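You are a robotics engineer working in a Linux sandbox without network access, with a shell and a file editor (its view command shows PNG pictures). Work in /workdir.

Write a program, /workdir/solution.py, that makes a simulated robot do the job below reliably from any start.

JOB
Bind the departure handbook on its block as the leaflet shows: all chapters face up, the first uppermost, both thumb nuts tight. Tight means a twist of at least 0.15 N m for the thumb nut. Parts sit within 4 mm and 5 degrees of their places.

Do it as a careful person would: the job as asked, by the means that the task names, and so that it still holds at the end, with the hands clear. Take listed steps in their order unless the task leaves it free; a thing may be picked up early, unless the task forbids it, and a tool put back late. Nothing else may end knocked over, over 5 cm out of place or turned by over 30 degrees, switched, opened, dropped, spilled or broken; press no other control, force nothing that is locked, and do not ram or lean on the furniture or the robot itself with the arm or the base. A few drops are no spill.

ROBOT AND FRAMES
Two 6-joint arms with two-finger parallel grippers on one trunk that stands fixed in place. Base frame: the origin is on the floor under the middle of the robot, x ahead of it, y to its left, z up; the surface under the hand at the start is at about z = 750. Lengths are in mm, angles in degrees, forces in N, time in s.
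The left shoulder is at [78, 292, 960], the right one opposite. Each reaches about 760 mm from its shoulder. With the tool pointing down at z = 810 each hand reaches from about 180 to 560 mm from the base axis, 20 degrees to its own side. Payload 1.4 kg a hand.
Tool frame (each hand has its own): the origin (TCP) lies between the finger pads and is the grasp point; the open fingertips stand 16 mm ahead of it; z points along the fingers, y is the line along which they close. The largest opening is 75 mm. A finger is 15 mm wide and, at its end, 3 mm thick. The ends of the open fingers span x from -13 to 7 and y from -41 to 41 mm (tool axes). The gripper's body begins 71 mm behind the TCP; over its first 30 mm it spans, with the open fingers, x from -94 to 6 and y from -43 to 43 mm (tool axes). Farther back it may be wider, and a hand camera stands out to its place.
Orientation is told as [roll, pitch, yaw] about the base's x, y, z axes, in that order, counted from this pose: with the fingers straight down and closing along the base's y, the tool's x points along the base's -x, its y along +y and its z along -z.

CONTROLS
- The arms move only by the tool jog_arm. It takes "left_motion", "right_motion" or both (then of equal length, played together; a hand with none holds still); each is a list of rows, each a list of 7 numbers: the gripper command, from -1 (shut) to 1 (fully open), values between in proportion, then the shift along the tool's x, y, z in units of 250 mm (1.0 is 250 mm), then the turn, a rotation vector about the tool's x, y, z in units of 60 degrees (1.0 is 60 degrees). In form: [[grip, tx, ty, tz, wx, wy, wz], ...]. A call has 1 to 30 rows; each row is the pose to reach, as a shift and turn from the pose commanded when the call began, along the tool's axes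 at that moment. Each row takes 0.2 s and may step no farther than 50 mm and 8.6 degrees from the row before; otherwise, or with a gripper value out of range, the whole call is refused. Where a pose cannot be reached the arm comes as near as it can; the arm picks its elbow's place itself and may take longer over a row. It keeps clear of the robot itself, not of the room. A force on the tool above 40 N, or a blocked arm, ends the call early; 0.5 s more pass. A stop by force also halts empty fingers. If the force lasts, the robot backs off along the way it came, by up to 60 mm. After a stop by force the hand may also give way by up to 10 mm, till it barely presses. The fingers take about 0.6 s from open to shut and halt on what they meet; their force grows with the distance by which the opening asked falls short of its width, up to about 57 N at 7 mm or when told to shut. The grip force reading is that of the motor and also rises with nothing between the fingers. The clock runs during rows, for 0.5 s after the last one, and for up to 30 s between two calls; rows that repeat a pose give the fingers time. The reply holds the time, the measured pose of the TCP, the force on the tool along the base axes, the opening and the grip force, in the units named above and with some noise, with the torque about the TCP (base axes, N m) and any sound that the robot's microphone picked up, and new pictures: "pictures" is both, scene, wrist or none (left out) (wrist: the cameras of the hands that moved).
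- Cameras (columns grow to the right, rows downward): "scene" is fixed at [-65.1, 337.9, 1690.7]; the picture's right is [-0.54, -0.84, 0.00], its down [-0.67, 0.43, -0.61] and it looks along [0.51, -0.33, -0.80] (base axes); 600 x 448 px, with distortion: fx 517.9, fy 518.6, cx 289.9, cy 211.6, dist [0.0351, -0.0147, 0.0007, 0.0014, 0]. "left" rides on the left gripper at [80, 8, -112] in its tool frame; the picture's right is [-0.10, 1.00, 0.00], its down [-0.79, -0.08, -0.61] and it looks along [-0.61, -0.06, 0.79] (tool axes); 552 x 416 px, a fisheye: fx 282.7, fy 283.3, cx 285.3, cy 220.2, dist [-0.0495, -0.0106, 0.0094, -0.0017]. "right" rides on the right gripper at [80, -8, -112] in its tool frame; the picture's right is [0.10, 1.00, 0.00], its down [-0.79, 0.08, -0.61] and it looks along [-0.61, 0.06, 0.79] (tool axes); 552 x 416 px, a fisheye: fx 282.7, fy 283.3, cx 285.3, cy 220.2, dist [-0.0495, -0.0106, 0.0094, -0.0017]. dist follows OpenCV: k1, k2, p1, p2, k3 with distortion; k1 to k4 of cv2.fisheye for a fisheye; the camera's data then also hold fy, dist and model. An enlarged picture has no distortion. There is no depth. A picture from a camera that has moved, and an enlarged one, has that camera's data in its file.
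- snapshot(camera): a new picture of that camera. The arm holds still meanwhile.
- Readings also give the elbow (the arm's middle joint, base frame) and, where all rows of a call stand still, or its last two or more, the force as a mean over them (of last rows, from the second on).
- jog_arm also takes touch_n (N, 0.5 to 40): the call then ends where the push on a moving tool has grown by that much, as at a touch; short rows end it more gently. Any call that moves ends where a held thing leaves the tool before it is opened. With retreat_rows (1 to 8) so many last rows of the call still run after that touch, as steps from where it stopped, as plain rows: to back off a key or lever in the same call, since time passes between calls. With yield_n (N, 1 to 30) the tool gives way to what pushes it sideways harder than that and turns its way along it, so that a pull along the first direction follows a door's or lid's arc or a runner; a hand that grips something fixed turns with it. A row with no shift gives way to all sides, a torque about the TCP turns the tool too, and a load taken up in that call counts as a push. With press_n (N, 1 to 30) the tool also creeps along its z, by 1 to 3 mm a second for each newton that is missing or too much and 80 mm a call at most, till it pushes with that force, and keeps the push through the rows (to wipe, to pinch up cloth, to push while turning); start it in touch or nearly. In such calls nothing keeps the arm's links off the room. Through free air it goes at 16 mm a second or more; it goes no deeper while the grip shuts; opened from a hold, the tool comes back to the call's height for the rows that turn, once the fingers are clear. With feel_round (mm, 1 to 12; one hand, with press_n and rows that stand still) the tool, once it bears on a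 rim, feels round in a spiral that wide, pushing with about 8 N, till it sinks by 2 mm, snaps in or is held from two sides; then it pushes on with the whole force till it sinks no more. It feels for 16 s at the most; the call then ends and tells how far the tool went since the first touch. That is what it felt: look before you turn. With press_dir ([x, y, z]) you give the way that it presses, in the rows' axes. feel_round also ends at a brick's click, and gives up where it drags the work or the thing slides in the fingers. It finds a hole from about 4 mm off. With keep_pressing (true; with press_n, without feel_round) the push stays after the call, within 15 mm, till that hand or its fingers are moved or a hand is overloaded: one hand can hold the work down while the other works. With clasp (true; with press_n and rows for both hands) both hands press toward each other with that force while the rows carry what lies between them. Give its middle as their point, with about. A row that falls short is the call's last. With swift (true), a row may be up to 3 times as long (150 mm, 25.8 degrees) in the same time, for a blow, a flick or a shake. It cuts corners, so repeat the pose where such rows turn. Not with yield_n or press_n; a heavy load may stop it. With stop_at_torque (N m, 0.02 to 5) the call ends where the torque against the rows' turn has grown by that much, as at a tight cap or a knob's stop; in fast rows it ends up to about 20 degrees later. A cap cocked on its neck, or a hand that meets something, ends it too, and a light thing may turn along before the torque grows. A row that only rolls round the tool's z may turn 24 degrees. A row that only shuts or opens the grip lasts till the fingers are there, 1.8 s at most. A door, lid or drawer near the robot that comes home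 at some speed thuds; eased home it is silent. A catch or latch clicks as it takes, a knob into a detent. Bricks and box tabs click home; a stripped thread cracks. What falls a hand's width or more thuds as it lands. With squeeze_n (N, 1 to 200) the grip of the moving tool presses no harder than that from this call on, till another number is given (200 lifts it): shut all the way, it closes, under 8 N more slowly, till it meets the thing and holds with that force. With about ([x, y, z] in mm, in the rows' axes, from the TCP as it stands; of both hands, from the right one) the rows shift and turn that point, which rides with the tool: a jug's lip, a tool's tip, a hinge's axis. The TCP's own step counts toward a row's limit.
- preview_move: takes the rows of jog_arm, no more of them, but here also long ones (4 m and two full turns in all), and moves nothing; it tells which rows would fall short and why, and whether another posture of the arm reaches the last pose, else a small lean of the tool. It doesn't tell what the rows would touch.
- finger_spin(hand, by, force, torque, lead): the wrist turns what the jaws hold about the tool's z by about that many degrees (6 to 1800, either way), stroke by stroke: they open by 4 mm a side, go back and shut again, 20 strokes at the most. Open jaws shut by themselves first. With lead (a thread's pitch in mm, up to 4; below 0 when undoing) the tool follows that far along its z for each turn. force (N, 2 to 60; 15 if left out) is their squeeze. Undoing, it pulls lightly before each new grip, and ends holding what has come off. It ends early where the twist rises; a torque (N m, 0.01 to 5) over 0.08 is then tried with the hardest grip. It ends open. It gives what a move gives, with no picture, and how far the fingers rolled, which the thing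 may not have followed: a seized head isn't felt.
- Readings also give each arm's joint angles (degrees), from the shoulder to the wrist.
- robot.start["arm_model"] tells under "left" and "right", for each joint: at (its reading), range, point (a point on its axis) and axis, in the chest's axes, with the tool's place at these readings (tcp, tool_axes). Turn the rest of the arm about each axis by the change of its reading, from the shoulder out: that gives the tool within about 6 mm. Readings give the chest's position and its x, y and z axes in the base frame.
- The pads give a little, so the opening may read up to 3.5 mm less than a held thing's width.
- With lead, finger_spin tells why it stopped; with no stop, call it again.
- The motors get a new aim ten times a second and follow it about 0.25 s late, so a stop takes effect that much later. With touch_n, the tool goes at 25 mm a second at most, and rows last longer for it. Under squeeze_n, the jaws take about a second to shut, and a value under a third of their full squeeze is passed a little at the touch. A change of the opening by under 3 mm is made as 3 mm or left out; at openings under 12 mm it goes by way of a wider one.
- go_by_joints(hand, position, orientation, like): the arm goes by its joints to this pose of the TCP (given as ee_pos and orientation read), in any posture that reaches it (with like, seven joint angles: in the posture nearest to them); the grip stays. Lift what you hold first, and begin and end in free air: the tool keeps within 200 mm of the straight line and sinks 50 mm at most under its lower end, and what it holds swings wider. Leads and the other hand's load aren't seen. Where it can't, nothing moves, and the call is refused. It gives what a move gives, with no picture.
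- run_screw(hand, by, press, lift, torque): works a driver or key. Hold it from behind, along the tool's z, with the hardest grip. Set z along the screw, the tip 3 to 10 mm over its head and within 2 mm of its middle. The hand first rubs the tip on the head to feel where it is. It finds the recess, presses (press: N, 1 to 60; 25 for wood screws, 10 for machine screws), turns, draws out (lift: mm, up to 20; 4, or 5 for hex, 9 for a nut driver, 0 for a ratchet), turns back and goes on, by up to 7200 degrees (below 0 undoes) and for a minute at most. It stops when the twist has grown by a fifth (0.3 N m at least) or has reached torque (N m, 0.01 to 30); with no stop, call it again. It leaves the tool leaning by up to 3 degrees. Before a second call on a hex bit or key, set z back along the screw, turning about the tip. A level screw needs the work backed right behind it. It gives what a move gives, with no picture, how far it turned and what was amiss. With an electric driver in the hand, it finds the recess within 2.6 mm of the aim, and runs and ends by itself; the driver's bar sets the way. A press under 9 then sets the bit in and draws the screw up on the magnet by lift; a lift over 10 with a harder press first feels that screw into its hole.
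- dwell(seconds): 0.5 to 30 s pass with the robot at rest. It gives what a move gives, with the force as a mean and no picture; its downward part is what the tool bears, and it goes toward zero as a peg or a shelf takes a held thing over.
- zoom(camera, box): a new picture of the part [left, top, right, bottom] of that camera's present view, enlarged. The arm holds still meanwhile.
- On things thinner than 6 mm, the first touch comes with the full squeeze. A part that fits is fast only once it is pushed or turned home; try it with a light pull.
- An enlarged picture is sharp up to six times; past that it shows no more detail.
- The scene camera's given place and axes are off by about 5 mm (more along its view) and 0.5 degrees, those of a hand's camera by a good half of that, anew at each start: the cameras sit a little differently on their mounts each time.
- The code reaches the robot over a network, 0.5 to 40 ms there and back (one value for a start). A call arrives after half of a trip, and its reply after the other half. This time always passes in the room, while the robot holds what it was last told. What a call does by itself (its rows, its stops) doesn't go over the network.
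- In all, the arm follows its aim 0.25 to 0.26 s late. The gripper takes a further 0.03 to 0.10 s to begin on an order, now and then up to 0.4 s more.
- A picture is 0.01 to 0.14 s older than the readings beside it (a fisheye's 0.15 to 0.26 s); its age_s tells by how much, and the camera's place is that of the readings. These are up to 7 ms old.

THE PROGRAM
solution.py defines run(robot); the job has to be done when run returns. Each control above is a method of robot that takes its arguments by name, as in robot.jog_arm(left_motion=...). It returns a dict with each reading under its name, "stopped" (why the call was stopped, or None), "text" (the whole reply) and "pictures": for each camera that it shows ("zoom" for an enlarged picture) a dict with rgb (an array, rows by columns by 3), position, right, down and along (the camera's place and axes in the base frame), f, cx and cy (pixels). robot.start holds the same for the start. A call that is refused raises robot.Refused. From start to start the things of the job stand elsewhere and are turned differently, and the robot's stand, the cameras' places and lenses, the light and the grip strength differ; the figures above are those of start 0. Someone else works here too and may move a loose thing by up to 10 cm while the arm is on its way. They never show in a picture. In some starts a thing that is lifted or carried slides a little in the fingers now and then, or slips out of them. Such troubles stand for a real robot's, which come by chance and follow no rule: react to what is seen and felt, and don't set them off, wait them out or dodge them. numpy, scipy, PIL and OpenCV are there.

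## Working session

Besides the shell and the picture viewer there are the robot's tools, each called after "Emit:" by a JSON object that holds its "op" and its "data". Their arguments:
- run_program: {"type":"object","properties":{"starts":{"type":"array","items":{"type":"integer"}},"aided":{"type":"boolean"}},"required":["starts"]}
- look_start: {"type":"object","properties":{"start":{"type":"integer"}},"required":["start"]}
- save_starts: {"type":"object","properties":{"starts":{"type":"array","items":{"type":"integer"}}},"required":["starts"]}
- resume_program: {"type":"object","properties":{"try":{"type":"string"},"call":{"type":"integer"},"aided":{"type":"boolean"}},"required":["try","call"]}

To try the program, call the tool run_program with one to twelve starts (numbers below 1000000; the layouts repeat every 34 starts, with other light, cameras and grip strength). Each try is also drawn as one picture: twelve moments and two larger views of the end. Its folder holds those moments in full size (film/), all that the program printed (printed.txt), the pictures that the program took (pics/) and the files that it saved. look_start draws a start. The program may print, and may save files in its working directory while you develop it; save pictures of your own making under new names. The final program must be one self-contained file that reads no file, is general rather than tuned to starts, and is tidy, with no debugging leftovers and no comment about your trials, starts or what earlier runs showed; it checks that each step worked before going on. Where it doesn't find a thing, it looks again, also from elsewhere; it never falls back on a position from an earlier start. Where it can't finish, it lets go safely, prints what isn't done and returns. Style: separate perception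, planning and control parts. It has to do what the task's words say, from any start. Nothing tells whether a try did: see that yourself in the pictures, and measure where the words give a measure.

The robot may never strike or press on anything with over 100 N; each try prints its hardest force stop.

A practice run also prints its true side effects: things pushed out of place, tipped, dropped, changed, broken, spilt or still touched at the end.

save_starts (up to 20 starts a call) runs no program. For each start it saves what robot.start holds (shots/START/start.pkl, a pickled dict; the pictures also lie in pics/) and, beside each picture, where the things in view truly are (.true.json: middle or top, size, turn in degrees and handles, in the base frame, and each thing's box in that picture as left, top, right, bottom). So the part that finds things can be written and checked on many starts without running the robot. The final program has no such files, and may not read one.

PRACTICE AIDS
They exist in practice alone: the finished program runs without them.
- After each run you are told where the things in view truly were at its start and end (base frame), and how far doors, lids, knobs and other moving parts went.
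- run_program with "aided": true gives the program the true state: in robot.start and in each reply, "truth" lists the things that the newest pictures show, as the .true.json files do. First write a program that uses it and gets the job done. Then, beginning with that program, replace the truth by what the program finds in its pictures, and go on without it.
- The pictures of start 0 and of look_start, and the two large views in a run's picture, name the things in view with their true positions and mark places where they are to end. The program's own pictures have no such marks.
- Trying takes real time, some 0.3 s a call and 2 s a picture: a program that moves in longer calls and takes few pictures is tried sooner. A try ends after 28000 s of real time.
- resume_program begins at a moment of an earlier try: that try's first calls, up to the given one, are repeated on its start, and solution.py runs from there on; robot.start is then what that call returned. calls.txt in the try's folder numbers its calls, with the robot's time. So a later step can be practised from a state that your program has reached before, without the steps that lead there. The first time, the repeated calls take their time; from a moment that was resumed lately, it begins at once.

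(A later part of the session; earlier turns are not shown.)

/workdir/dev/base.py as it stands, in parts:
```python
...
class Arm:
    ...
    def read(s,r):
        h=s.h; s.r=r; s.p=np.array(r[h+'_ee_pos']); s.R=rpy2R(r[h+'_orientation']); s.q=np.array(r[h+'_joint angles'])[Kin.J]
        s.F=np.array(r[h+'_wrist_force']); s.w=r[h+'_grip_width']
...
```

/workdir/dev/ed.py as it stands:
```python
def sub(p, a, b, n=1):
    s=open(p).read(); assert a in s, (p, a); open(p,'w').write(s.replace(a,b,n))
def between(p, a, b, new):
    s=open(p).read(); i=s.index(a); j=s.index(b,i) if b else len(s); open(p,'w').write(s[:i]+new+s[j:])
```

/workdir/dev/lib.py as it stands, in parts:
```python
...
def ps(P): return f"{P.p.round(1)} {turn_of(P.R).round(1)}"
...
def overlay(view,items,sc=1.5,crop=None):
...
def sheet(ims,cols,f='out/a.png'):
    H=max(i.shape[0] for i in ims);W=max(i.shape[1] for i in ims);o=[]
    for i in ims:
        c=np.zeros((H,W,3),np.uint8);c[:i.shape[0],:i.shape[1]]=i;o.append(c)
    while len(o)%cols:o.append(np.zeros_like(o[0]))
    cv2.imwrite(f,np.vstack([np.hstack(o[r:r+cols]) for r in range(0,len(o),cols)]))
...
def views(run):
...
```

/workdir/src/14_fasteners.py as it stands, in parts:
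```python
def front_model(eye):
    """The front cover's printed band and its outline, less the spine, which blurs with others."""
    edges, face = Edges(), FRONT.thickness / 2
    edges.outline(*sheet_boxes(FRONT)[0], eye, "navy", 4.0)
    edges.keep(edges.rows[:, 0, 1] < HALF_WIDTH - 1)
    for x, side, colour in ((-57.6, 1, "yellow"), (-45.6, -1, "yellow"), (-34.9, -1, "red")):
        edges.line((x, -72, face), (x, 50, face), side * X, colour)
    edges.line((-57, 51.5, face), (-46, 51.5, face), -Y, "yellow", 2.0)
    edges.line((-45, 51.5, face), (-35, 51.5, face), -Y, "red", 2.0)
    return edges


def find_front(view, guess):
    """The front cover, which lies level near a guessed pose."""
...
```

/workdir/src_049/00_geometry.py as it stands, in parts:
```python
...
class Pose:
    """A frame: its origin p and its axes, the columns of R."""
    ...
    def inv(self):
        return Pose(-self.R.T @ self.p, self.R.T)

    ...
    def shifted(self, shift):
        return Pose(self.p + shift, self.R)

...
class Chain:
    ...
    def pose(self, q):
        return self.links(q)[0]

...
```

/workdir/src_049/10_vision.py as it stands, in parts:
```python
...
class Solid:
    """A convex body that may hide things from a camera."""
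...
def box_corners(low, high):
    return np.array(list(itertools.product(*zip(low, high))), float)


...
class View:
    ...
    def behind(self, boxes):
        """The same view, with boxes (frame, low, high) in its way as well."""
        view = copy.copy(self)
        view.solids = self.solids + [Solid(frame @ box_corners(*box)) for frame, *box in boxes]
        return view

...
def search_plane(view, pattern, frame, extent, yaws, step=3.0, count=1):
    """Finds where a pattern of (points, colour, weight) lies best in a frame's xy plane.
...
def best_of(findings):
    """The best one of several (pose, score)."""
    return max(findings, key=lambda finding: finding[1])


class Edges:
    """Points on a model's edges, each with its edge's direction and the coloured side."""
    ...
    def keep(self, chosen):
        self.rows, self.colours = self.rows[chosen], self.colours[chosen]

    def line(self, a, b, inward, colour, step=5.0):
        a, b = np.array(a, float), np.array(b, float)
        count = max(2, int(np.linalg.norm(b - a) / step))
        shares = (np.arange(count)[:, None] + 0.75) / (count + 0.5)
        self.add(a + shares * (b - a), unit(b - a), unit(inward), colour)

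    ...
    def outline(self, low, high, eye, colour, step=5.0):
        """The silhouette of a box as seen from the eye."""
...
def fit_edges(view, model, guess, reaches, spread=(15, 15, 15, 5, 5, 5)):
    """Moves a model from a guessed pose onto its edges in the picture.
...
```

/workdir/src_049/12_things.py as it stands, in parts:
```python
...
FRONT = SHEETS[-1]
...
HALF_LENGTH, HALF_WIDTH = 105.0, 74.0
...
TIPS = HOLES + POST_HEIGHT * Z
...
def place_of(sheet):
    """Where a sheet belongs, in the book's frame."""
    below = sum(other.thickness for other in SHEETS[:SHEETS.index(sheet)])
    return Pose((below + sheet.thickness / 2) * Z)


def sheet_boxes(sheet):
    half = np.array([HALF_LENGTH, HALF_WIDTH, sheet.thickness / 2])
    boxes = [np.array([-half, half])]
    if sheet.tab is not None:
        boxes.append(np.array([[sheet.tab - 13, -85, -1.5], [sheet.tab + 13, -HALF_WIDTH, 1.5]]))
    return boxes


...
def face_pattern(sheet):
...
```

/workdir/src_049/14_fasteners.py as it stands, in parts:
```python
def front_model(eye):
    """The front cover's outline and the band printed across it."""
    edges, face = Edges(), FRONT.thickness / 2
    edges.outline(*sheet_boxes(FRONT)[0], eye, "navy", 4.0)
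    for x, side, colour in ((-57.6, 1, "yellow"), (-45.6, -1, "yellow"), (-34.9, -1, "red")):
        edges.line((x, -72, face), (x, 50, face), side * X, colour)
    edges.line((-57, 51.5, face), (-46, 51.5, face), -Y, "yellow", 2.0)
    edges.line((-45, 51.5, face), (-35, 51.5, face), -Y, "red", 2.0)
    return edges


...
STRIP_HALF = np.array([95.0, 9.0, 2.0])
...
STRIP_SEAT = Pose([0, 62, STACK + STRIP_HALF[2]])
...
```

View /workdir/out/a.png

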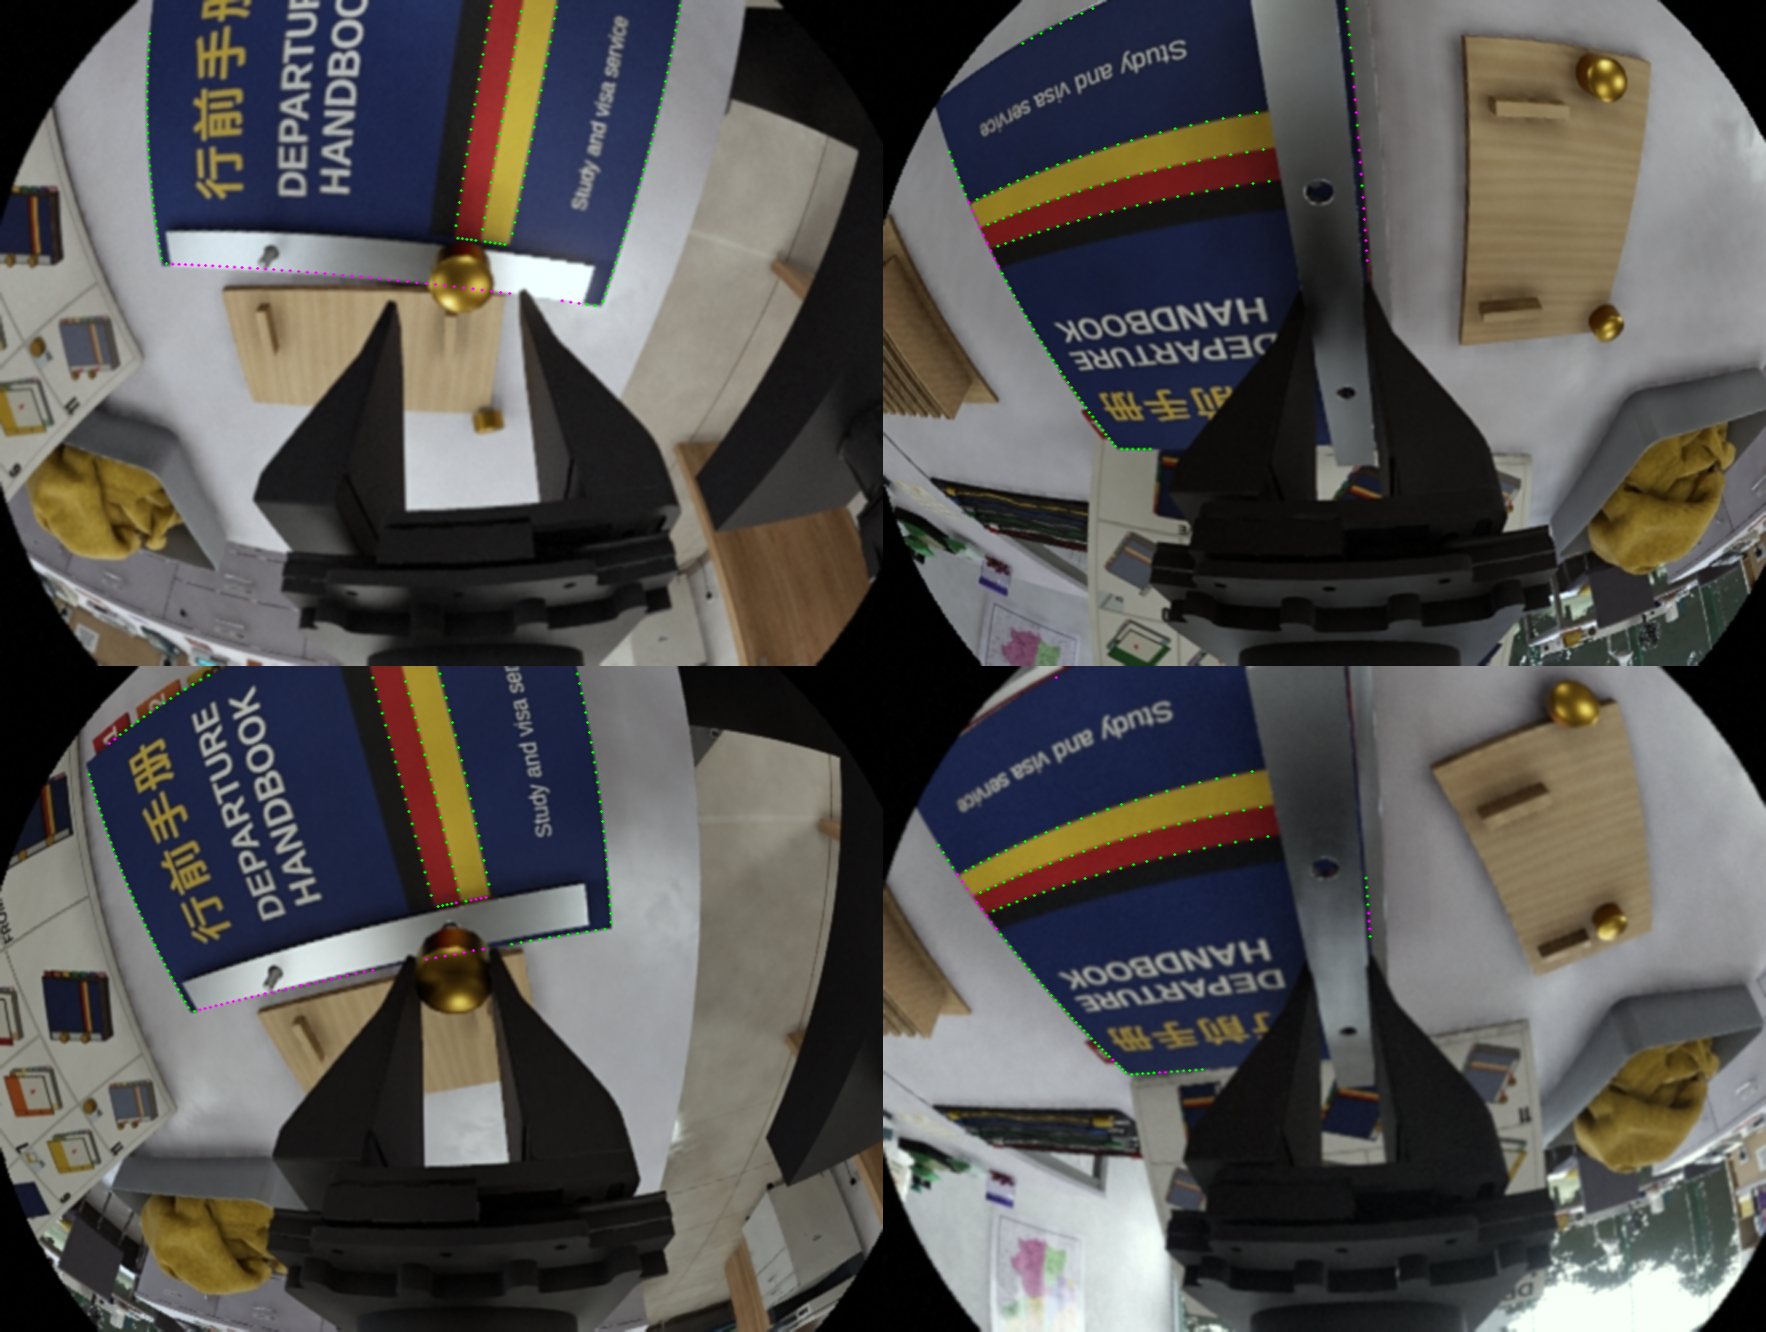

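```bash
cd /workdir && python3 - <<'E'
exec(open('dev/ed.py').read())
p='src/14_fasteners.py'
sub(p,'''"""The front cover's printed band and its outline, less the spine, which blurs with others."""''','''"""The front cover's outline and the band printed across it."""''')
sub(p,'''    edges.keep(edges.rows[:, 0, 1] < HALF_WIDTH - 1)
''','''    if eye[1] > HALF_WIDTH:    # from there, its spine blurs with those of the chapters
        edges.keep(edges.rows[:, 0, 1] < HALF_WIDTH - 1)
''')
E
ls runs | grep "^04[89]" | xargs -P 2 -n 1 python3 dev/t63.py | cut -c1-180;  for f in runs/04[689]_start*/log.txt; do echo -n "$(echo $f | cut -d/ -f2 | sed s/_start/:/)=$(sed -n '/screw on the near/,$p' $f | grep -c '^DOWN') "; done
```

```text
048_start140 58 sup 0.73 0.77 d [ 0. -0.  0.] bad 21 [[132.0, 0.7, 0.0, -0.0, 0.0], [147.0, 0.7, -0.0, 0.0, 0.0], [148.0, 0.7, 0.0, -0.0, -0.0]]
048_start141 65 sup 0.71 0.76 d [0. 0. 0.] bad 19 [[125.0, 0.7, 0.0, -0.0, 0.0], [140.0, 0.7, -0.0, 0.0, -0.0], [156.0, 0.7, -0.0, 0.0, -0.0]]
048_start142 63 sup 0.73 0.79 d [-0. -0.  0.] bad 10 [[123.0, 0.8, 0.0, -1.3, 0.0], [156.0, 0.7, -0.0, 0.0, -0.0], [167.0, 1.0, -0.0, -2.0, -0.0]]
048_start145 52 sup 0.71 0.78 d [-0. -0.  0.] bad 21 [[104.0, 0.7, 0.0, -0.0, 0.0], [112.0, 0.7, -0.0, 0.0, -0.0], [114.0, 0.7, 0.0, 0.0, -0.0]]
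048_start150 52 sup 0.72 0.76 d [0. 0. 0.] bad 10 [[136.0, 0.7, 0.0, 0.0, -0.0], [137.0, 0.7, 0.0, 0.0, -0.0], [138.0, 0.7, -0.0, -0.0, 0.0]]
048_start155 51 sup 0.7 0.77 d [ 0.  0. -0.] bad 14 [[110.0, 0.7, 0.0, -0.0, 0.0], [117.0, 0.7, 0.0, -0.0, 0.0], [118.0, 0.7, 0.0, -0.0, -0.0]]
048_start154 71 sup 0.72 0.77 d [ 0.   -0.01  0.  ] bad 20 [[100.0, 0.9, 0.0, -1.5, 0.1], [129.0, 0.7, 0.0, -0.0, 0.0], [157.0, 0.7, -0.0, 0.1, 0.0]]
048_start167 58 sup 0.71 0.76 d [-0.  0. -0.] bad 20 [[106.0, 0.7, 0.0, -0.1, 0.0], [107.0, 0.7, -0.0, 0.0, -0.0], [115.0, 0.7, 0.0, -0.3, -0.0]]
048_start162 55 sup 0.69 0.74 d [ 0.  0. -0.] bad 34 [[97.0, 0.7, 0.1, 0.2, -0.4], [98.0, 0.7, 0.0, 0.1, -0.1], [100.0, 0.7, 0.0, -0.0, -0.1]]
048_start168 56 sup 0.71 0.76 d [-0. -0.  0.] bad 23 [[113.0, 0.7, 0.0, 0.0, -0.0], [114.0, 0.7, -0.0, 0.0, 0.0], [124.0, 0.7, 0.0, -0.2, -0.0]]
048_start169 61 sup 0.72 0.76 d [-0. -0.  0.] bad 27 [[105.0, 0.7, 0.0, 0.0, -0.0], [116.0, 0.7, -0.0, -0.0, -0.0], [120.0, 0.7, 0.0, 0.0, -0.0]]
049_start160 59 sup 0.72 0.77 d [-0. -0.  0.] bad 22 [[93.0, 0.7, 0.0, -0.0, -0.0], [99.0, 0.8, 0.7, -9.0, -0.3], [107.0, 0.7, -0.0, -0.0, 0.0]]
049_start135 98 sup 0.7 0.83 d [ 0.  0. -0.] bad 34 [[90.0, 0.9, -1.3, -6.9, 1.9], [135.0, 0.7, 0.0, -0.0, 0.0], [146.0, 0.7, -0.0, 0.0, -0.0]]
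049_start170 58 sup 0.73 0.79 d [-0. -0.  0.] bad 9 [[114.0, 0.7, 0.0, -0.0, 0.0], [115.0, 0.7, -0.0, 0.0, -0.0], [120.0, 0.7, -0.0, -0.1, 0.0]]
049_start171 61 sup 0.71 0.76 d [-0. -0.  0.] bad 17 [[121.0, 0.7, 0.0, -0.0, 0.0], [123.0, 0.7, -0.0, 0.0, -0.0], [125.0, 0.7, -0.0, -0.0, -0.0]]
049_start172 143 sup 0.81 0.91 d [-0.   -0.    0.01] bad 5 [[98.0, 0.9, -1.3, -7.3, 2.1], [161.0, 0.9, -1.2, -5.5, 2.1], [163.0, 0.9, 0.6, 1.3, -1.4]]
049_start173 62 sup 0.71 0.75 d [-0.  0.  0.] bad 30 [[104.0, 0.7, -0.0, 0.0, -0.0], [115.0, 0.7, 0.0, 0.0, 0.0], [118.0, 0.7, 0.0, -0.0, 0.0]]
049_start177 62 sup 0.71 0.76 d [-0.  0. -0.] bad 25 [[106.0, 0.7, -0.0, 0.0, -0.0], [122.0, 0.7, -0.0, -0.0, 0.0], [123.0, 0.7, -0.0, 0.0, -0.0]]
049_start178 58 sup 0.7 0.78 d [-0.  0. -0.] bad 19 [[112.0, 0.7, -0.0, -0.0, -0.0], [113.0, 0.7, -0.0, 0.0, -0.0], [116.0, 0.7, 0.0, 0.0, -0.0]]
049_start180 85 sup 0.69 0.8 d [ 0. -0. -0.] bad 23 [[118.0, 0.7, -0.0, -0.0, -0.0], [136.0, 0.7, -0.0, 0.0, 0.0], [138.0, 0.7, -0.0, -0.0, 0.0]]
049_start181 63 sup 0.7 0.77 d [0. 0. 0.] bad 24 [[90.0, 0.7, -0.0, 0.0, 0.1], [105.0, 0.7, 0.0, -0.0, 0.0], [119.0, 0.7, 0.0, 0.0, 0.0]]
049_start188 86 sup 0.67 0.83 d [-0.  0.  0.] bad 24 [[133.0, 0.7, -0.0, 0.0, 0.0], [143.0, 0.7, -0.0, 0.4, -0.0], [144.0, 0.7, 0.0, -0.0, 0.0]]
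049_start201 78 sup 0.7 0.78 d [-0.  0.  0.] bad 19 [[155.0, 0.7, -0.0, 0.0, 0.0], [165.0, 0.7, -0.0, 0.0, -0.0], [166.0, 0.7, -0.0, 0.0, -0.0]]
046:101=2 046:104=2 046:109=2 046:120=2 046:133=2 046:147=2 046:151=2 046:157=3 046:72=3 046:73=3 046:84=2 046:98=2 048:140=3 048:141=2 048:142=2 048:145=2 048:150=2 048:154=3 048:155=2 048:160=0 048:162=2 048:167=3 048:168=2 048:169=3 049:135=2 049:160=3 049:170=2 049:171=2 049:172=0 049:173=2 049:177=2 049:178=3 049:180=2 049:181=2 049:188=3 049:201=2 
```

```bash
cd /workdir && cat > dev/t65.py <<'E'
import re,glob,numpy as np
for f in sorted(glob.glob('runs/04[0689]_start*/log.txt')):
    L=open(f).read().split('screw on the near')
    if len(L)<2: continue
    rows=[(m[1],np.array(m[2].split(),float),float(m[3])) for m in re.finditer(r'^(\w+) cover \[([^\]]*)\] \[[^\]]*\] (\S+)',L[1],re.M)]
    P=np.array([r[1] for r in rows]);o=[]
    for i in range(1,len(P)-1):
        a,b=P[i]-P[i-1],P[i]-P[i+1]
        if a[1]*b[1]>0 and min(abs(a[1]),abs(b[1]))>2.0:o.append((i,rows[i][0],round(a[1],1),round(b[1],1),rows[i][2]))
    if o: print(f.split('/')[1],len(P),[tuple(map(str,x)) for x in o][:4])
E
python3 dev/t65.py | tr -d "'" | cut -c1-220
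cat > dev/t64.py <<'E'
exec(open('dev/lib.py').read())
V=views('049_start160');ims=[]
for i in (99,):
    v=V[i];S=v.n['S'];print(i,v.tag,V[i-1].tag,V[i+1].tag,(S.inv@v.pose.p).round())
    prev=next(V[k].n['S'] for k in range(i-1,0,-1) if V[k].model and V[k].tag=='arrive' and np.linalg.norm(V[k].n['S'].p-S.p)<45)
    boxes=[(prev@place_of(FRONT).inv@Pose([.8,.4,0])@STRIP_SEAT,-STRIP_HALF,STRIP_HALF)]
    w=v.behind(boxes);N,s=find_front(w,prev);print(ps(prev),ps(S),ps(N),s)
    ims+= [overlay(w,[(front_model,S)],1.6),overlay(w,[(front_model,N)],1.6)]
sheet(ims,2)
E
python3 dev/t64.py
```

```text
040_start134 39 [(32, stroke, -2.1, -2.6, 0.92)]
046_start133 51 [(29, stroke, -4.4, -3.3, 0.85)]
046_start98 51 [(25, stroke, 3.6, 2.2, 0.81)]
049_start171 58 [(26, stroke, 2.3, 2.2, 0.77)]
99 arrive nut arrive [-57. -24. 167.]
[462.9 117.1 843.3] [-0.7 -0.3  4.7] [465.  126.4 840.1] [1.  0.7 4.6] [465.8 117.4 840. ] [0.8 0.7 4.6] 0.777027027027027
```

View /workdir/out/a.png

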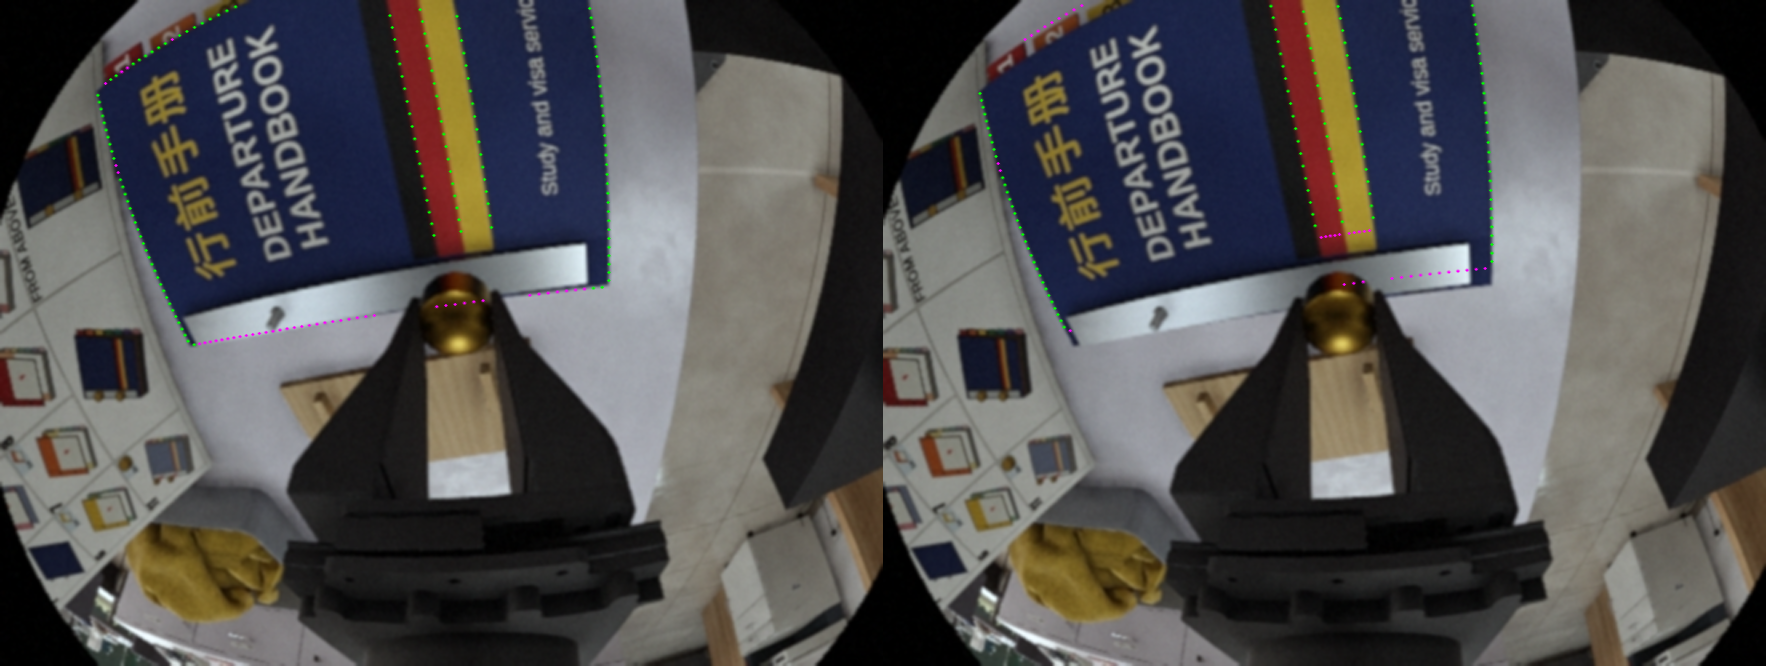

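```bash
cd /workdir && python3 - <<'E'
exec(open('dev/ed.py').read())
p='src/14_fasteners.py'
between(p,'def front_model','# The board\'s frame','''def front_model(eye):
    """The front cover's outline and the band printed across it, less what the strip may hide."""
    edges, face = Edges(), FRONT.thickness / 2
    edges.solids = [Solid(box_corners((-96, 55, face), (96, 73.5, face + 4)))]
    edges.outline(*sheet_boxes(FRONT)[0], eye, "navy", 4.0)
    if eye[1] > HALF_WIDTH:    # from there, its spine blurs with those of the chapters
        edges.keep(edges.rows[:, 0, 1] < HALF_WIDTH - 1)
    for x, side, colour in ((-57.6, 1, "yellow"), (-45.6, -1, "yellow"), (-34.9, -1, "red")):
        edges.line((x, -72, face), (x, 50, face), side * X, colour)
    edges.line((-57, 51.5, face), (-46, 51.5, face), -Y, "yellow", 2.0)
    edges.line((-45, 51.5, face), (-35, 51.5, face), -Y, "red", 2.0)
    return edges


def find_front(view, guess):
    """The front cover, which lies level near a guessed pose. Few edges tell its place along y."""
    fit = partial(fit_edges, view, front_model, spread=(8, 8, 6, 1.2, 1.2, 2))
    found = best_of(fit(guess @ Pose(y * Y), (16, 9, 5, 3)) for y in (0, -9, 9))
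    if found[1] > 0.8:
        return found
    guess, _ = search_plane(view, face_pattern(FRONT), guess, (120, 120), range(-30, 31, 4))[0]
    return best_of([found, fit(guess, (24, 16, 9, 5, 3))])


''')
between('src/38_clamp.py','''        boxes = [(self.book @ STRIP_SEAT, -STRIP_HALF, STRIP_HALF)]''','''        cover, support = find_front(''','''        boxes = [(self.arm.pose @ held[0], *held[1:])] if held else []
''')
E
cat > dev/t63.py <<'E'
exec(open('dev/lib.py').read())
import sys
cv2.setNumThreads(1)
run=sys.argv[1]
V=views(run);prev=None;rows=[];rng=np.random.default_rng(0)
I=[i for i,v in enumerate(V) if v.tag=='arrive' and 'book' in v.n]
if I:
    h=next(v for v in V[I[0]+1:] if not v.model and 'S' in v.n);held=h.pose.inv@h.n['S']
    end=next((i for i,v in enumerate(V) if i>I[0] and v.tag=='round'),len(V))
    last=max(i for i,v in enumerate(V[:end]) if v.tag=='down')
    seat=[[],[]]
    for i,v in enumerate(V):
        if i>=I[0]-2 and v.model and set(v.n)=={'S'} and v.tag in('arrive','align','down','stroke') :
            S=v.n['S']
            if prev is not None and np.linalg.norm(prev.p-S.p)>45: continue
            if prev is not None and (i<=last or v.tag in('arrive','stroke')):
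                boxes=[]
                if i<=last: boxes.append((v.pose@held,-STRIP_HALF-1,STRIP_HALF+1))
                g=prev.shifted((0,rng.uniform(-1,1)*float(sys.argv[2]),0))
                N,sup=find_front(v.behind(boxes),g)
                rows.append([i,sup,*(N@(0,62,15)-S@(0,62,15)),i<=last])
                if i+1<len(V) and i>last and not V[i+1].model and 'S' in V[i+1].n:
                    p=[C.inv@V[i+1].n['S'].p for C in (S,N)]
                    for j in (0,1):
                        if np.linalg.norm(p[0][:2]-TIPS[j,:2])<6 and 8<p[0][2]<16: seat[j].append([p[0][1]-62,p[1][1]-62])
            prev=S
    r=np.array(rows);bad=r[(np.abs(r[:,2:4]).max(1)>1.2)|(r[:,1]<0.75)]
    print(run[4:],len(r),'sup',r[:,1].min().round(2),np.median(r[:,1]).round(2),'dy',np.median(r[:,3]).round(2),'nut',[np.round(s[0],1).tolist() for s in seat if s],'bad',len(bad),bad[:,[0,1,3,5]].round(2).tolist()[:3])
E
ls runs | grep "^04[89]" | xargs -P 2 -I{} python3 dev/t63.py {} 10 | cut -c1-200
```

```text
start140 58 sup 0.79 0.94 dy -0.0 nut [[1.0, 1.0], [1.2, 1.3]] bad 0 []
start141 65 sup 0.84 0.94 dy -0.01 nut [[0.1, 0.2], [1.3, 1.3]] bad 0 []
start142 63 sup 0.84 0.95 dy 0.08 nut [[-0.1, -0.6], [1.5, 2.0]] bad 12 [[125.0, 0.97, 1.89, 0.0], [126.0, 0.97, 1.42, 0.0], [127.0, 0.97, 1.51, 0.0]]
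start145 52 sup 0.83 0.97 dy -0.01 nut [[-0.1, -0.0], [1.1, 1.1]] bad 0 []
start150 52 sup 0.77 0.93 dy 0.0 nut [[0.1, 0.1], [1.3, 1.3]] bad 0 []
start154 71 sup 0.83 0.95 dy -0.03 nut [[-0.0, 0.4], [0.3, 0.4]] bad 2 [[99.0, 0.9, -1.59, 1.0], [101.0, 0.89, -1.42, 1.0]]
start155 51 sup 0.76 0.98 dy -0.01 nut [[0.1, 0.1], [1.3, 1.4]] bad 0 []
start162 55 sup 0.68 0.9 dy 0.01 nut [[0.2, 0.2], [1.3, 1.3]] bad 2 [[98.0, 0.74, -0.01, 1.0], [100.0, 0.68, 0.01, 0.0]]
start167 58 sup 0.89 0.93 dy -0.01 nut [[0.3, 0.4], [0.5, 0.6]] bad 0 []
start168 56 sup 0.83 0.94 dy -0.01 nut [[-0.1, -0.1], [1.4, 1.4]] bad 0 []
start169 61 sup 0.8 0.94 dy 0.0 nut [[-0.2, -0.2], [1.3, 1.2]] bad 0 []
start160 59 sup 0.75 0.96 dy -0.01 nut [[0.4, 0.4], [1.6, 1.6]] bad 1 [[93.0, 0.75, -0.0, 0.0]]
start135 98 sup 0.74 0.93 dy -0.0 nut [[0.4, 0.4], [1.0, 1.0]] bad 2 [[90.0, 0.88, -7.2, 1.0], [135.0, 0.74, 0.0, 0.0]]
start170 58 sup 0.88 0.94 dy -0.01 nut [[-0.3, -0.2], [1.0, 1.0]] bad 0 []
start171 61 sup 0.77 0.94 dy -0.0 nut [[0.5, 0.4], [1.3, 1.3]] bad 0 []
start173 62 sup 0.83 0.98 dy 0.01 nut [[0.5, 0.5], [1.7, 1.6]] bad 0 []
start177 62 sup 0.84 0.93 dy 0.0 nut [[-0.1, -0.1], [1.2, 1.3]] bad 0 []
start172 143 sup 0.8 0.91 dy -0.0 nut [] bad 5 [[98.0, 0.91, -7.26, 1.0], [100.0, 0.95, -1.22, 1.0], [161.0, 0.93, -5.87, 1.0]]
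start178 58 sup 0.83 0.97 dy 0.0 nut [[0.4, 0.4], [1.5, 1.5]] bad 0 []
start180 85 sup 0.71 0.97 dy -0.01 nut [[0.6, 0.7], [1.7, 1.7]] bad 4 [[105.0, 0.93, -1.72, 1.0], [107.0, 0.93, -1.69, 1.0], [108.0, 0.91, -1.31, 1.0]]
start181 63 sup 0.65 0.98 dy 0.0 nut [[1.1, 1.1], [1.3, 1.4]] bad 1 [[90.0, 0.65, 0.01, 0.0]]
start188 86 sup 0.68 0.95 dy 0.0 nut [[0.9, 0.9], [0.8, 0.8]] bad 2 [[133.0, 0.68, -0.0, 0.0], [143.0, 0.95, 3.13, 0.0]]
start201 78 sup 0.83 0.93 dy -0.0 nut [[0.2, 0.2], [1.5, 1.5]] bad 0 []
```

```bash
cd /workdir && cat > dev/t66.py <<'E'
exec(open('dev/lib.py').read())
import sys
cv2.setNumThreads(1)
run=sys.argv[1]
V=views(run);rows=[]
I=[i for i,v in enumerate(V) if v.tag=='nut']
held=prev=None
for i,v in enumerate(V):
    if not I or i<I[0] or 'S' not in v.n: continue
    if not v.model: held=v.pose.inv@v.n['S'];continue
    if v.tag in('align','down'):
        S=v.n['S']
        N,sup=find_front(v.behind([(v.pose@held,(-13,-13,-8),(13,13,8))]),prev)
        rows.append([i,sup,*(N@(0,62,15)-S@(0,62,15))])
    prev=v.n['S']
if rows:
    r=np.array(rows);print(run[4:],len(r),'sup',r[:,1].min().round(2),'dy',r[:,3].min().round(2),r[:,3].max().round(2),'dx',np.abs(r[:,2]).max().round(2))
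E
ls runs | grep "^04[89]" | xargs -P 2 -I{} python3 dev/t66.py {} | paste - - | cut -c1-200; grep "cover\|^seated" runs/049_start188/log.txt | sed -n '58,72p' | cut -c1-80
```

```text
start141 8 sup 0.94 dy -0.31 0.01 dx 0.04	start140 10 sup 0.98 dy -0.4 0.03 dx 0.02
start142 6 sup 0.93 dy -0.38 2.11 dx 0.3	start145 6 sup 0.98 dy 0.0 0.05 dx 0.01
start150 6 sup 0.91 dy -0.02 0.06 dx 0.02	start154 8 sup 0.96 dy -0.04 2.43 dx 0.09
start155 6 sup 0.98 dy -0.15 0.04 dx 0.03	start162 9 sup 0.92 dy -0.03 0.0 dx 0.01
start167 16 sup 0.96 dy -0.74 0.19 dx 0.04	start168 6 sup 0.96 dy -0.23 0.13 dx 0.03
start169 12 sup 0.97 dy -0.05 0.06 dx 0.02	start135 9 sup 0.97 dy -0.2 0.34 dx 0.03
start160 8 sup 0.97 dy -0.02 0.01 dx 0.02	start170 6 sup 0.93 dy -0.02 0.05 dx 0.02
start171 6 sup 0.92 dy -0.02 0.01 dx 0.0	start173 8 sup 0.98 dy -0.01 0.03 dx 0.02
start177 9 sup 0.92 dy -0.05 0.1 dx 0.01	start178 11 sup 0.96 dy -0.03 0.03 dx 0.01
start180 6 sup 0.94 dy -0.03 0.01 dx 0.02	start181 8 sup 0.97 dy -0.04 0.04 dx 0.02
start188 13 sup 0.95 dy -1.09 0.01 dx 0.05	start201 7 sup 0.91 dy -0.08 0.03 dx 0.03
seated [-1.2 1.4 0.4] [-0.2 -0.4 -0. ] 0.9
arrive cover [512.2 167.7 839.2] [-0. -0.6 1.6] 0.99
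arrive cover [511.7 167.7 839.6] [-0. -0. 1.6] 0.81
align cover [512. 166.8 841.5] [-0.1 -0.1 1.6] 0.82
align cover [511.9 166.3 841.8] [-0.3 -0. 1.6] 0.82
down cover [511.3 167.3 839.6] [-0.1 0.3 1.6] 0.83
align cover [511.6 167.4 841.6] [0.1 -0.1 1.4] 0.79
align cover [510.6 167.1 841.1] [0. 0.2 1.4] 0.83
align cover [511.7 166.5 841.7] [-0.2 -0. 1.5] 0.83
down cover [510.5 166.5 839.9] [-0. 0.2 1.5] 0.9
stroke cover [511.2 166.3 840.1] [-0.1 0. 1.9] 0.75
stroke cover [512.3 166.9 841.2] [0. -0.1 1.8] 0.76
stroke cover [512.5 167.8 840.8] [0. -0.1 1.9] 0.76
stroke cover [512. 167.2 840.9] [-0. -0.1 1.8] 0.82
stroke cover [512. 167.1 841. ] [0. -0.2 1.5] 0.84
```

```bash
cd /workdir && cat > dev/t67.py <<'E'
exec(open('dev/lib.py').read())
ims=[]
for run in ('048_start142','048_start154'):
    V=views(run)
    I=[i for i,v in enumerate(V) if v.tag=='nut']
    held=prev=None;done=False
    for i,v in enumerate(V):
        if i<I[0] or 'S' not in v.n: continue
        if not v.model: held=v.pose.inv@v.n['S'];continue
        if v.tag in('align','down'):
            S=v.n['S'];w=v.behind([(v.pose@held,(-13,-13,-8),(13,13,8))])
            N,sup=find_front(w,prev)
            d=N@(0,62,15)-S@(0,62,15)
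            if abs(d[1])>1.5:
                print(run,i,d,[ (round((f[0]@(0,62,15)-S@(0,62,15))[1],2),round(f[1],3)) for f in [fit_edges(w,front_model,prev@Pose(y*Y),(16,9,5,3),(8,8,6,1.2,1.2,2)) for y in (0,-9,9)]])
                if not done: ims+=[overlay(w,[(front_model,C)],3,(S@(0,30,0),(900,560))) for C in (S,N)]
                done=True
        prev=v.n['S']
sheet(ims,2)
E
python3 dev/t67.py
```

```text
048_start142 120 [ 0.03  1.91 -0.02] [(np.float64(1.91), 0.984), (np.float64(1.91), 0.984), (np.float64(1.92), 0.984)]
048_start142 121 [-0.09  2.11 -0.05] [(np.float64(2.11), 0.984), (np.float64(2.1), 0.984), (np.float64(2.13), 0.984)]
048_start142 122 [-0.06  2.11  0.03] [(np.float64(2.11), 0.974), (np.float64(2.17), 0.957), (np.float64(2.11), 0.974)]
048_start142 143 [-0.07  1.96  0.02] [(np.float64(1.96), 0.933), (np.float64(0.09), 0.932), (np.float64(1.97), 0.933)]
048_start154 127 [-0.09  2.43 -0.03] [(np.float64(2.38), 0.969), (np.float64(0.0), 0.968), (np.float64(2.43), 0.969)]
```

View /workdir/out/a.png

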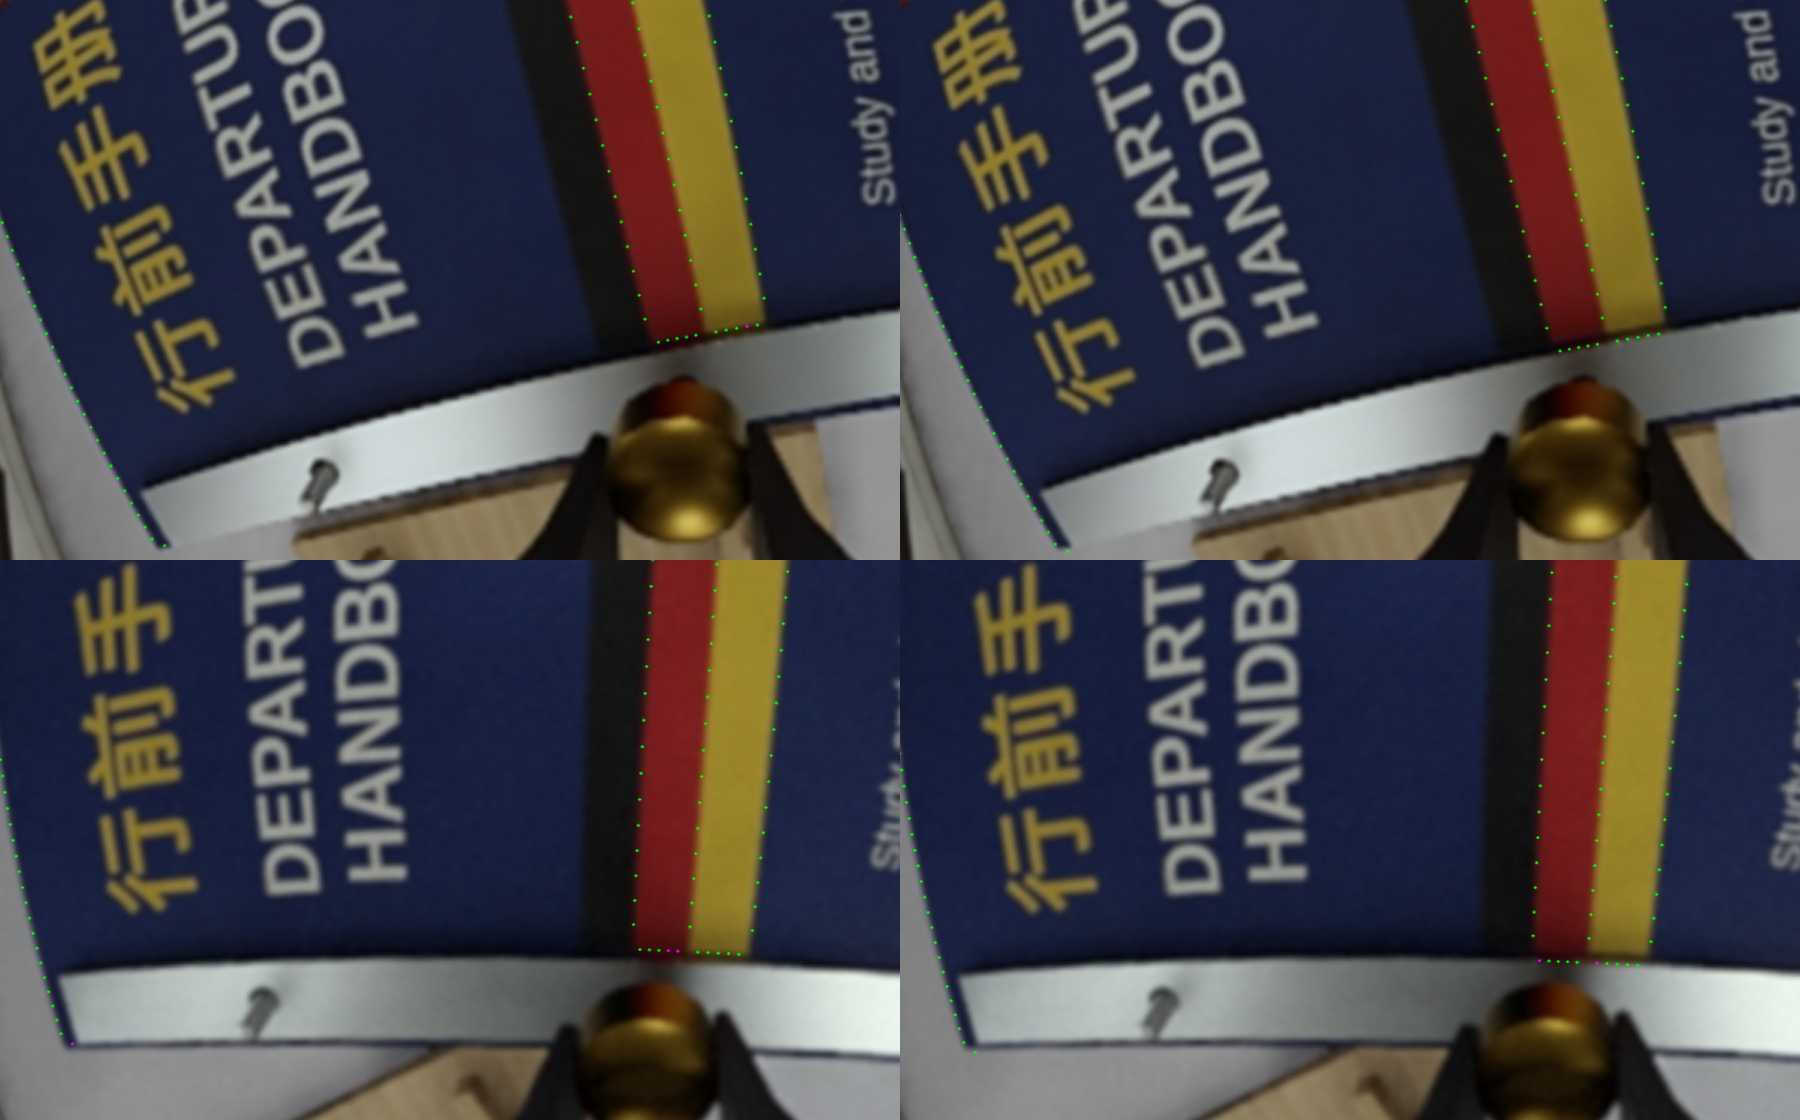

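```bash
cd /workdir && python3 - <<'E'
exec(open('dev/ed.py').read())
p='src/14_fasteners.py'
sub(p,"(-96, 55, face), (96, 73.5, face + 4)","(-95, 55, face), (95, 71, face + 4)")
sub(p,"if found[1] > 0.8:","if found[1] > 0.7:")
E
ls runs | grep "^04[89]" | xargs -P 2 -I{} python3 dev/t66.py {} | paste - - | cut -c1-200; ls runs | grep "^04[89]" | xargs -P 2 -I{} python3 dev/t63.py {} 10 2>&1 | sed 's/bad.*//' | cut -c1-100 | head -0; sed -i 's/(r\[:,1\]<0.75)/(r[:,1]<0.62)/' dev/t63.py;  ls runs | grep "^04[89]" | xargs -P 2 -I{} python3 dev/t63.py {} 10 | cut -c1-200
```

```text
start141 8 sup 0.8 dy -18.9 0.0 dx 0.46	start140 10 sup 0.8 dy -18.31 9.43 dx 1.46
start142 6 sup 0.8 dy -21.61 0.19 dx 0.84	start145 6 sup 0.77 dy -18.41 0.02 dx 1.3
start150 6 sup 0.78 dy -18.6 -0.03 dx 1.02	start154 8 sup 0.77 dy -20.13 0.56 dx 0.27
start155 6 sup 0.84 dy -18.41 -17.47 dx 2.14	start162 9 sup 0.77 dy -19.24 0.03 dx 0.49
start167 16 sup 0.76 dy -20.13 0.19 dx 0.36	start168 6 sup 0.82 dy -18.21 -17.33 dx 1.97
start169 12 sup 0.78 dy -18.59 -0.0 dx 1.88	start135 9 sup 0.78 dy -18.58 10.25 dx 1.78
start160 8 sup 0.83 dy -18.87 -18.25 dx 1.0	start170 6 sup 0.82 dy -19.31 -0.0 dx 1.5
start171 6 sup 0.79 dy -18.67 -17.57 dx 0.4	start173 8 sup 0.85 dy -18.92 -17.94 dx 0.76
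start177 9 sup 0.82 dy -18.45 9.79 dx 1.41	start178 11 sup 0.76 dy -18.49 0.03 dx 0.35
start180 6 sup 0.75 dy -19.32 0.01 dx 0.75	start181 8 sup 0.88 dy -18.04 -17.07 dx 0.25
start188 13 sup 0.83 dy -19.05 11.37 dx 0.3	start201 7 sup 0.77 dy -19.09 0.03 dx 0.31
start140 58 sup 0.72 0.8 dy -0.12 nut [[1.0, 1.0], [1.2, 19.6]] bad 27 [[113.0, 0.83, -18.02, 0.0], [123.0, 0.82, -17.78, 0.0], [125.0, 0.85, -17.61, 0.0]]
start141 65 sup 0.72 0.83 dy -18.03 nut [[0.1, 18.7], [1.3, 19.9]] bad 34 [[119.0, 0.88, -17.99, 0.0], [121.0, 0.88, -18.03, 0.0], [123.0, 0.88, -18.11, 0.0]]
start145 52 sup 0.72 0.84 dy -0.03 nut [[-0.1, 18.3], [1.1, 1.1]] bad 22 [[110.0, 0.88, -17.69, 0.0], [112.0, 0.87, -17.71, 0.0], [114.0, 0.88, -17.81, 0.0]]
start142 63 sup 0.73 0.79 dy -0.03 nut [[-0.1, 20.6], [1.5, 1.5]] bad 25 [[116.0, 0.85, -21.59, 0.0], [124.0, 0.82, -21.94, 0.0], [126.0, 0.83, -21.19, 0.0]]
start150 52 sup 0.72 0.8 dy -0.02 nut [[0.1, 18.7], [1.3, 1.3]] bad 23 [[100.0, 0.84, -18.1, 0.0], [107.0, 0.83, -18.19, 0.0], [109.0, 0.83, -18.18, 0.0]]
start154 71 sup 0.72 0.86 dy -0.37 nut [[-0.0, -0.1], [0.3, 0.4]] bad 32 [[99.0, 0.9, -1.59, 1.0], [101.0, 0.89, -1.42, 1.0], [129.0, 0.87, -19.58, 0.0]]
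start155 51 sup 0.7 0.85 dy -0.03 nut [[0.1, 18.7], [1.3, 19.8]] bad 24 [[110.0, 0.91, -18.12, 0.0], [117.0, 0.88, -17.9, 0.0], [119.0, 0.87, -17.79, 0.0]]
start162 55 sup 0.68 0.75 dy -0.04 nut [[0.2, 19.2], [1.3, 1.3]] bad 23 [[115.0, 0.82, -18.72, 0.0], [117.0, 0.81, -18.73, 0.0], [119.0, 0.8, -18.85, 0.0]]
start167 58 sup 0.71 0.85 dy -0.01 nut [[0.3, 0.2], [0.5, 20.1]] bad 22 [[107.0, 0.87, -19.14, 0.0], [114.0, 0.86, -19.82, 0.0], [117.0, 0.87, -19.85, 0.0]]
start168 56 sup 0.71 0.78 dy -0.03 nut [[-0.1, 18.2], [1.4, 1.4]] bad 24 [[105.0, 0.82, -17.56, 0.0], [108.0, 0.87, -17.64, 0.0], [110.0, 0.84, -17.62, 0.0]]
start169 61 sup 0.72 0.85 dy -17.85 nut [[-0.2, 18.4], [1.3, 19.9]] bad 32 [[111.0, 0.85, -17.88, 0.0], [113.0, 0.84, -17.85, 0.0], [115.0, 0.86, -17.92, 0.0]]
start160 59 sup 0.71 0.85 dy -18.21 nut [[0.4, 0.4], [1.6, 1.6]] bad 30 [[99.0, 0.87, -19.12, 0.0], [100.0, 0.84, -19.53, 0.0], [107.0, 0.87, -18.21, 0.0]]
start135 98 sup 0.7 0.86 dy -0.01 nut [[0.4, 19.1], [1.0, 1.0]] bad 36 [[90.0, 0.88, -7.2, 1.0], [153.0, 0.86, -18.01, 0.0], [154.0, 0.84, -18.04, 0.0]]
start170 58 sup 0.73 0.8 dy -0.01 nut [[-0.3, -0.3], [1.0, 1.0]] bad 13 [[115.0, 0.79, -18.63, 0.0], [117.0, 0.81, -18.46, 0.0], [119.0, 0.8, -18.58, 0.0]]
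start171 61 sup 0.71 0.79 dy -0.05 nut [[0.5, 0.4], [1.3, 20.2]] bad 28 [[112.0, 0.84, -17.98, 0.0], [114.0, 0.85, -17.98, 0.0], [116.0, 0.84, -17.98, 0.0]]
start173 62 sup 0.71 0.85 dy -9.14 nut [[0.5, 0.5], [1.7, 1.6]] bad 31 [[104.0, 0.9, -18.44, 0.0], [112.0, 0.87, -18.09, 0.0], [114.0, 0.88, -18.05, 0.0]]
start172 143 sup 0.79 0.91 dy -0.0 nut [] bad 5 [[98.0, 0.91, -7.26, 1.0], [100.0, 0.95, -1.22, 1.0], [161.0, 0.93, -5.87, 1.0]]
start177 62 sup 0.71 0.84 dy -17.92 nut [[-0.1, 18.3], [1.2, 19.7]] bad 35 [[115.0, 0.86, -17.86, 0.0], [116.0, 0.78, 19.45, 0.0], [117.0, 0.84, -17.82, 0.0]]
start178 58 sup 0.7 0.79 dy -0.36 nut [[0.4, 0.4], [1.5, 19.5]] bad 28 [[102.0, 0.84, -18.78, 0.0], [109.0, 0.85, -18.06, 0.0], [112.0, 0.88, -18.22, 0.0]]
start180 85 sup 0.7 0.81 dy -0.24 nut [[0.6, 20.4], [1.7, 20.1]] bad 39 [[105.0, 0.93, -1.72, 1.0], [107.0, 0.93, -1.69, 1.0], [108.0, 0.91, -1.31, 1.0]]
start181 63 sup 0.65 0.84 dy -17.72 nut [[1.1, 19.4], [1.3, 19.3]] bad 35 [[105.0, 0.92, -17.72, 0.0], [113.0, 0.89, -17.39, 0.0], [115.0, 0.88, -17.31, 0.0]]
start188 86 sup 0.68 0.84 dy -0.01 nut [[0.9, 19.2], [0.8, 0.8]] bad 38 [[143.0, 0.84, -14.97, 0.0], [144.0, 0.84, -18.98, 0.0], [153.0, 0.82, -17.7, 0.0]]
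start201 78 sup 0.72 0.83 dy -0.01 nut [[0.2, 0.2], [1.5, 20.4]] bad 35 [[119.0, 0.84, -18.24, 0.0], [120.0, 0.85, -18.12, 0.0], [124.0, 0.84, -17.97, 0.0]]
```

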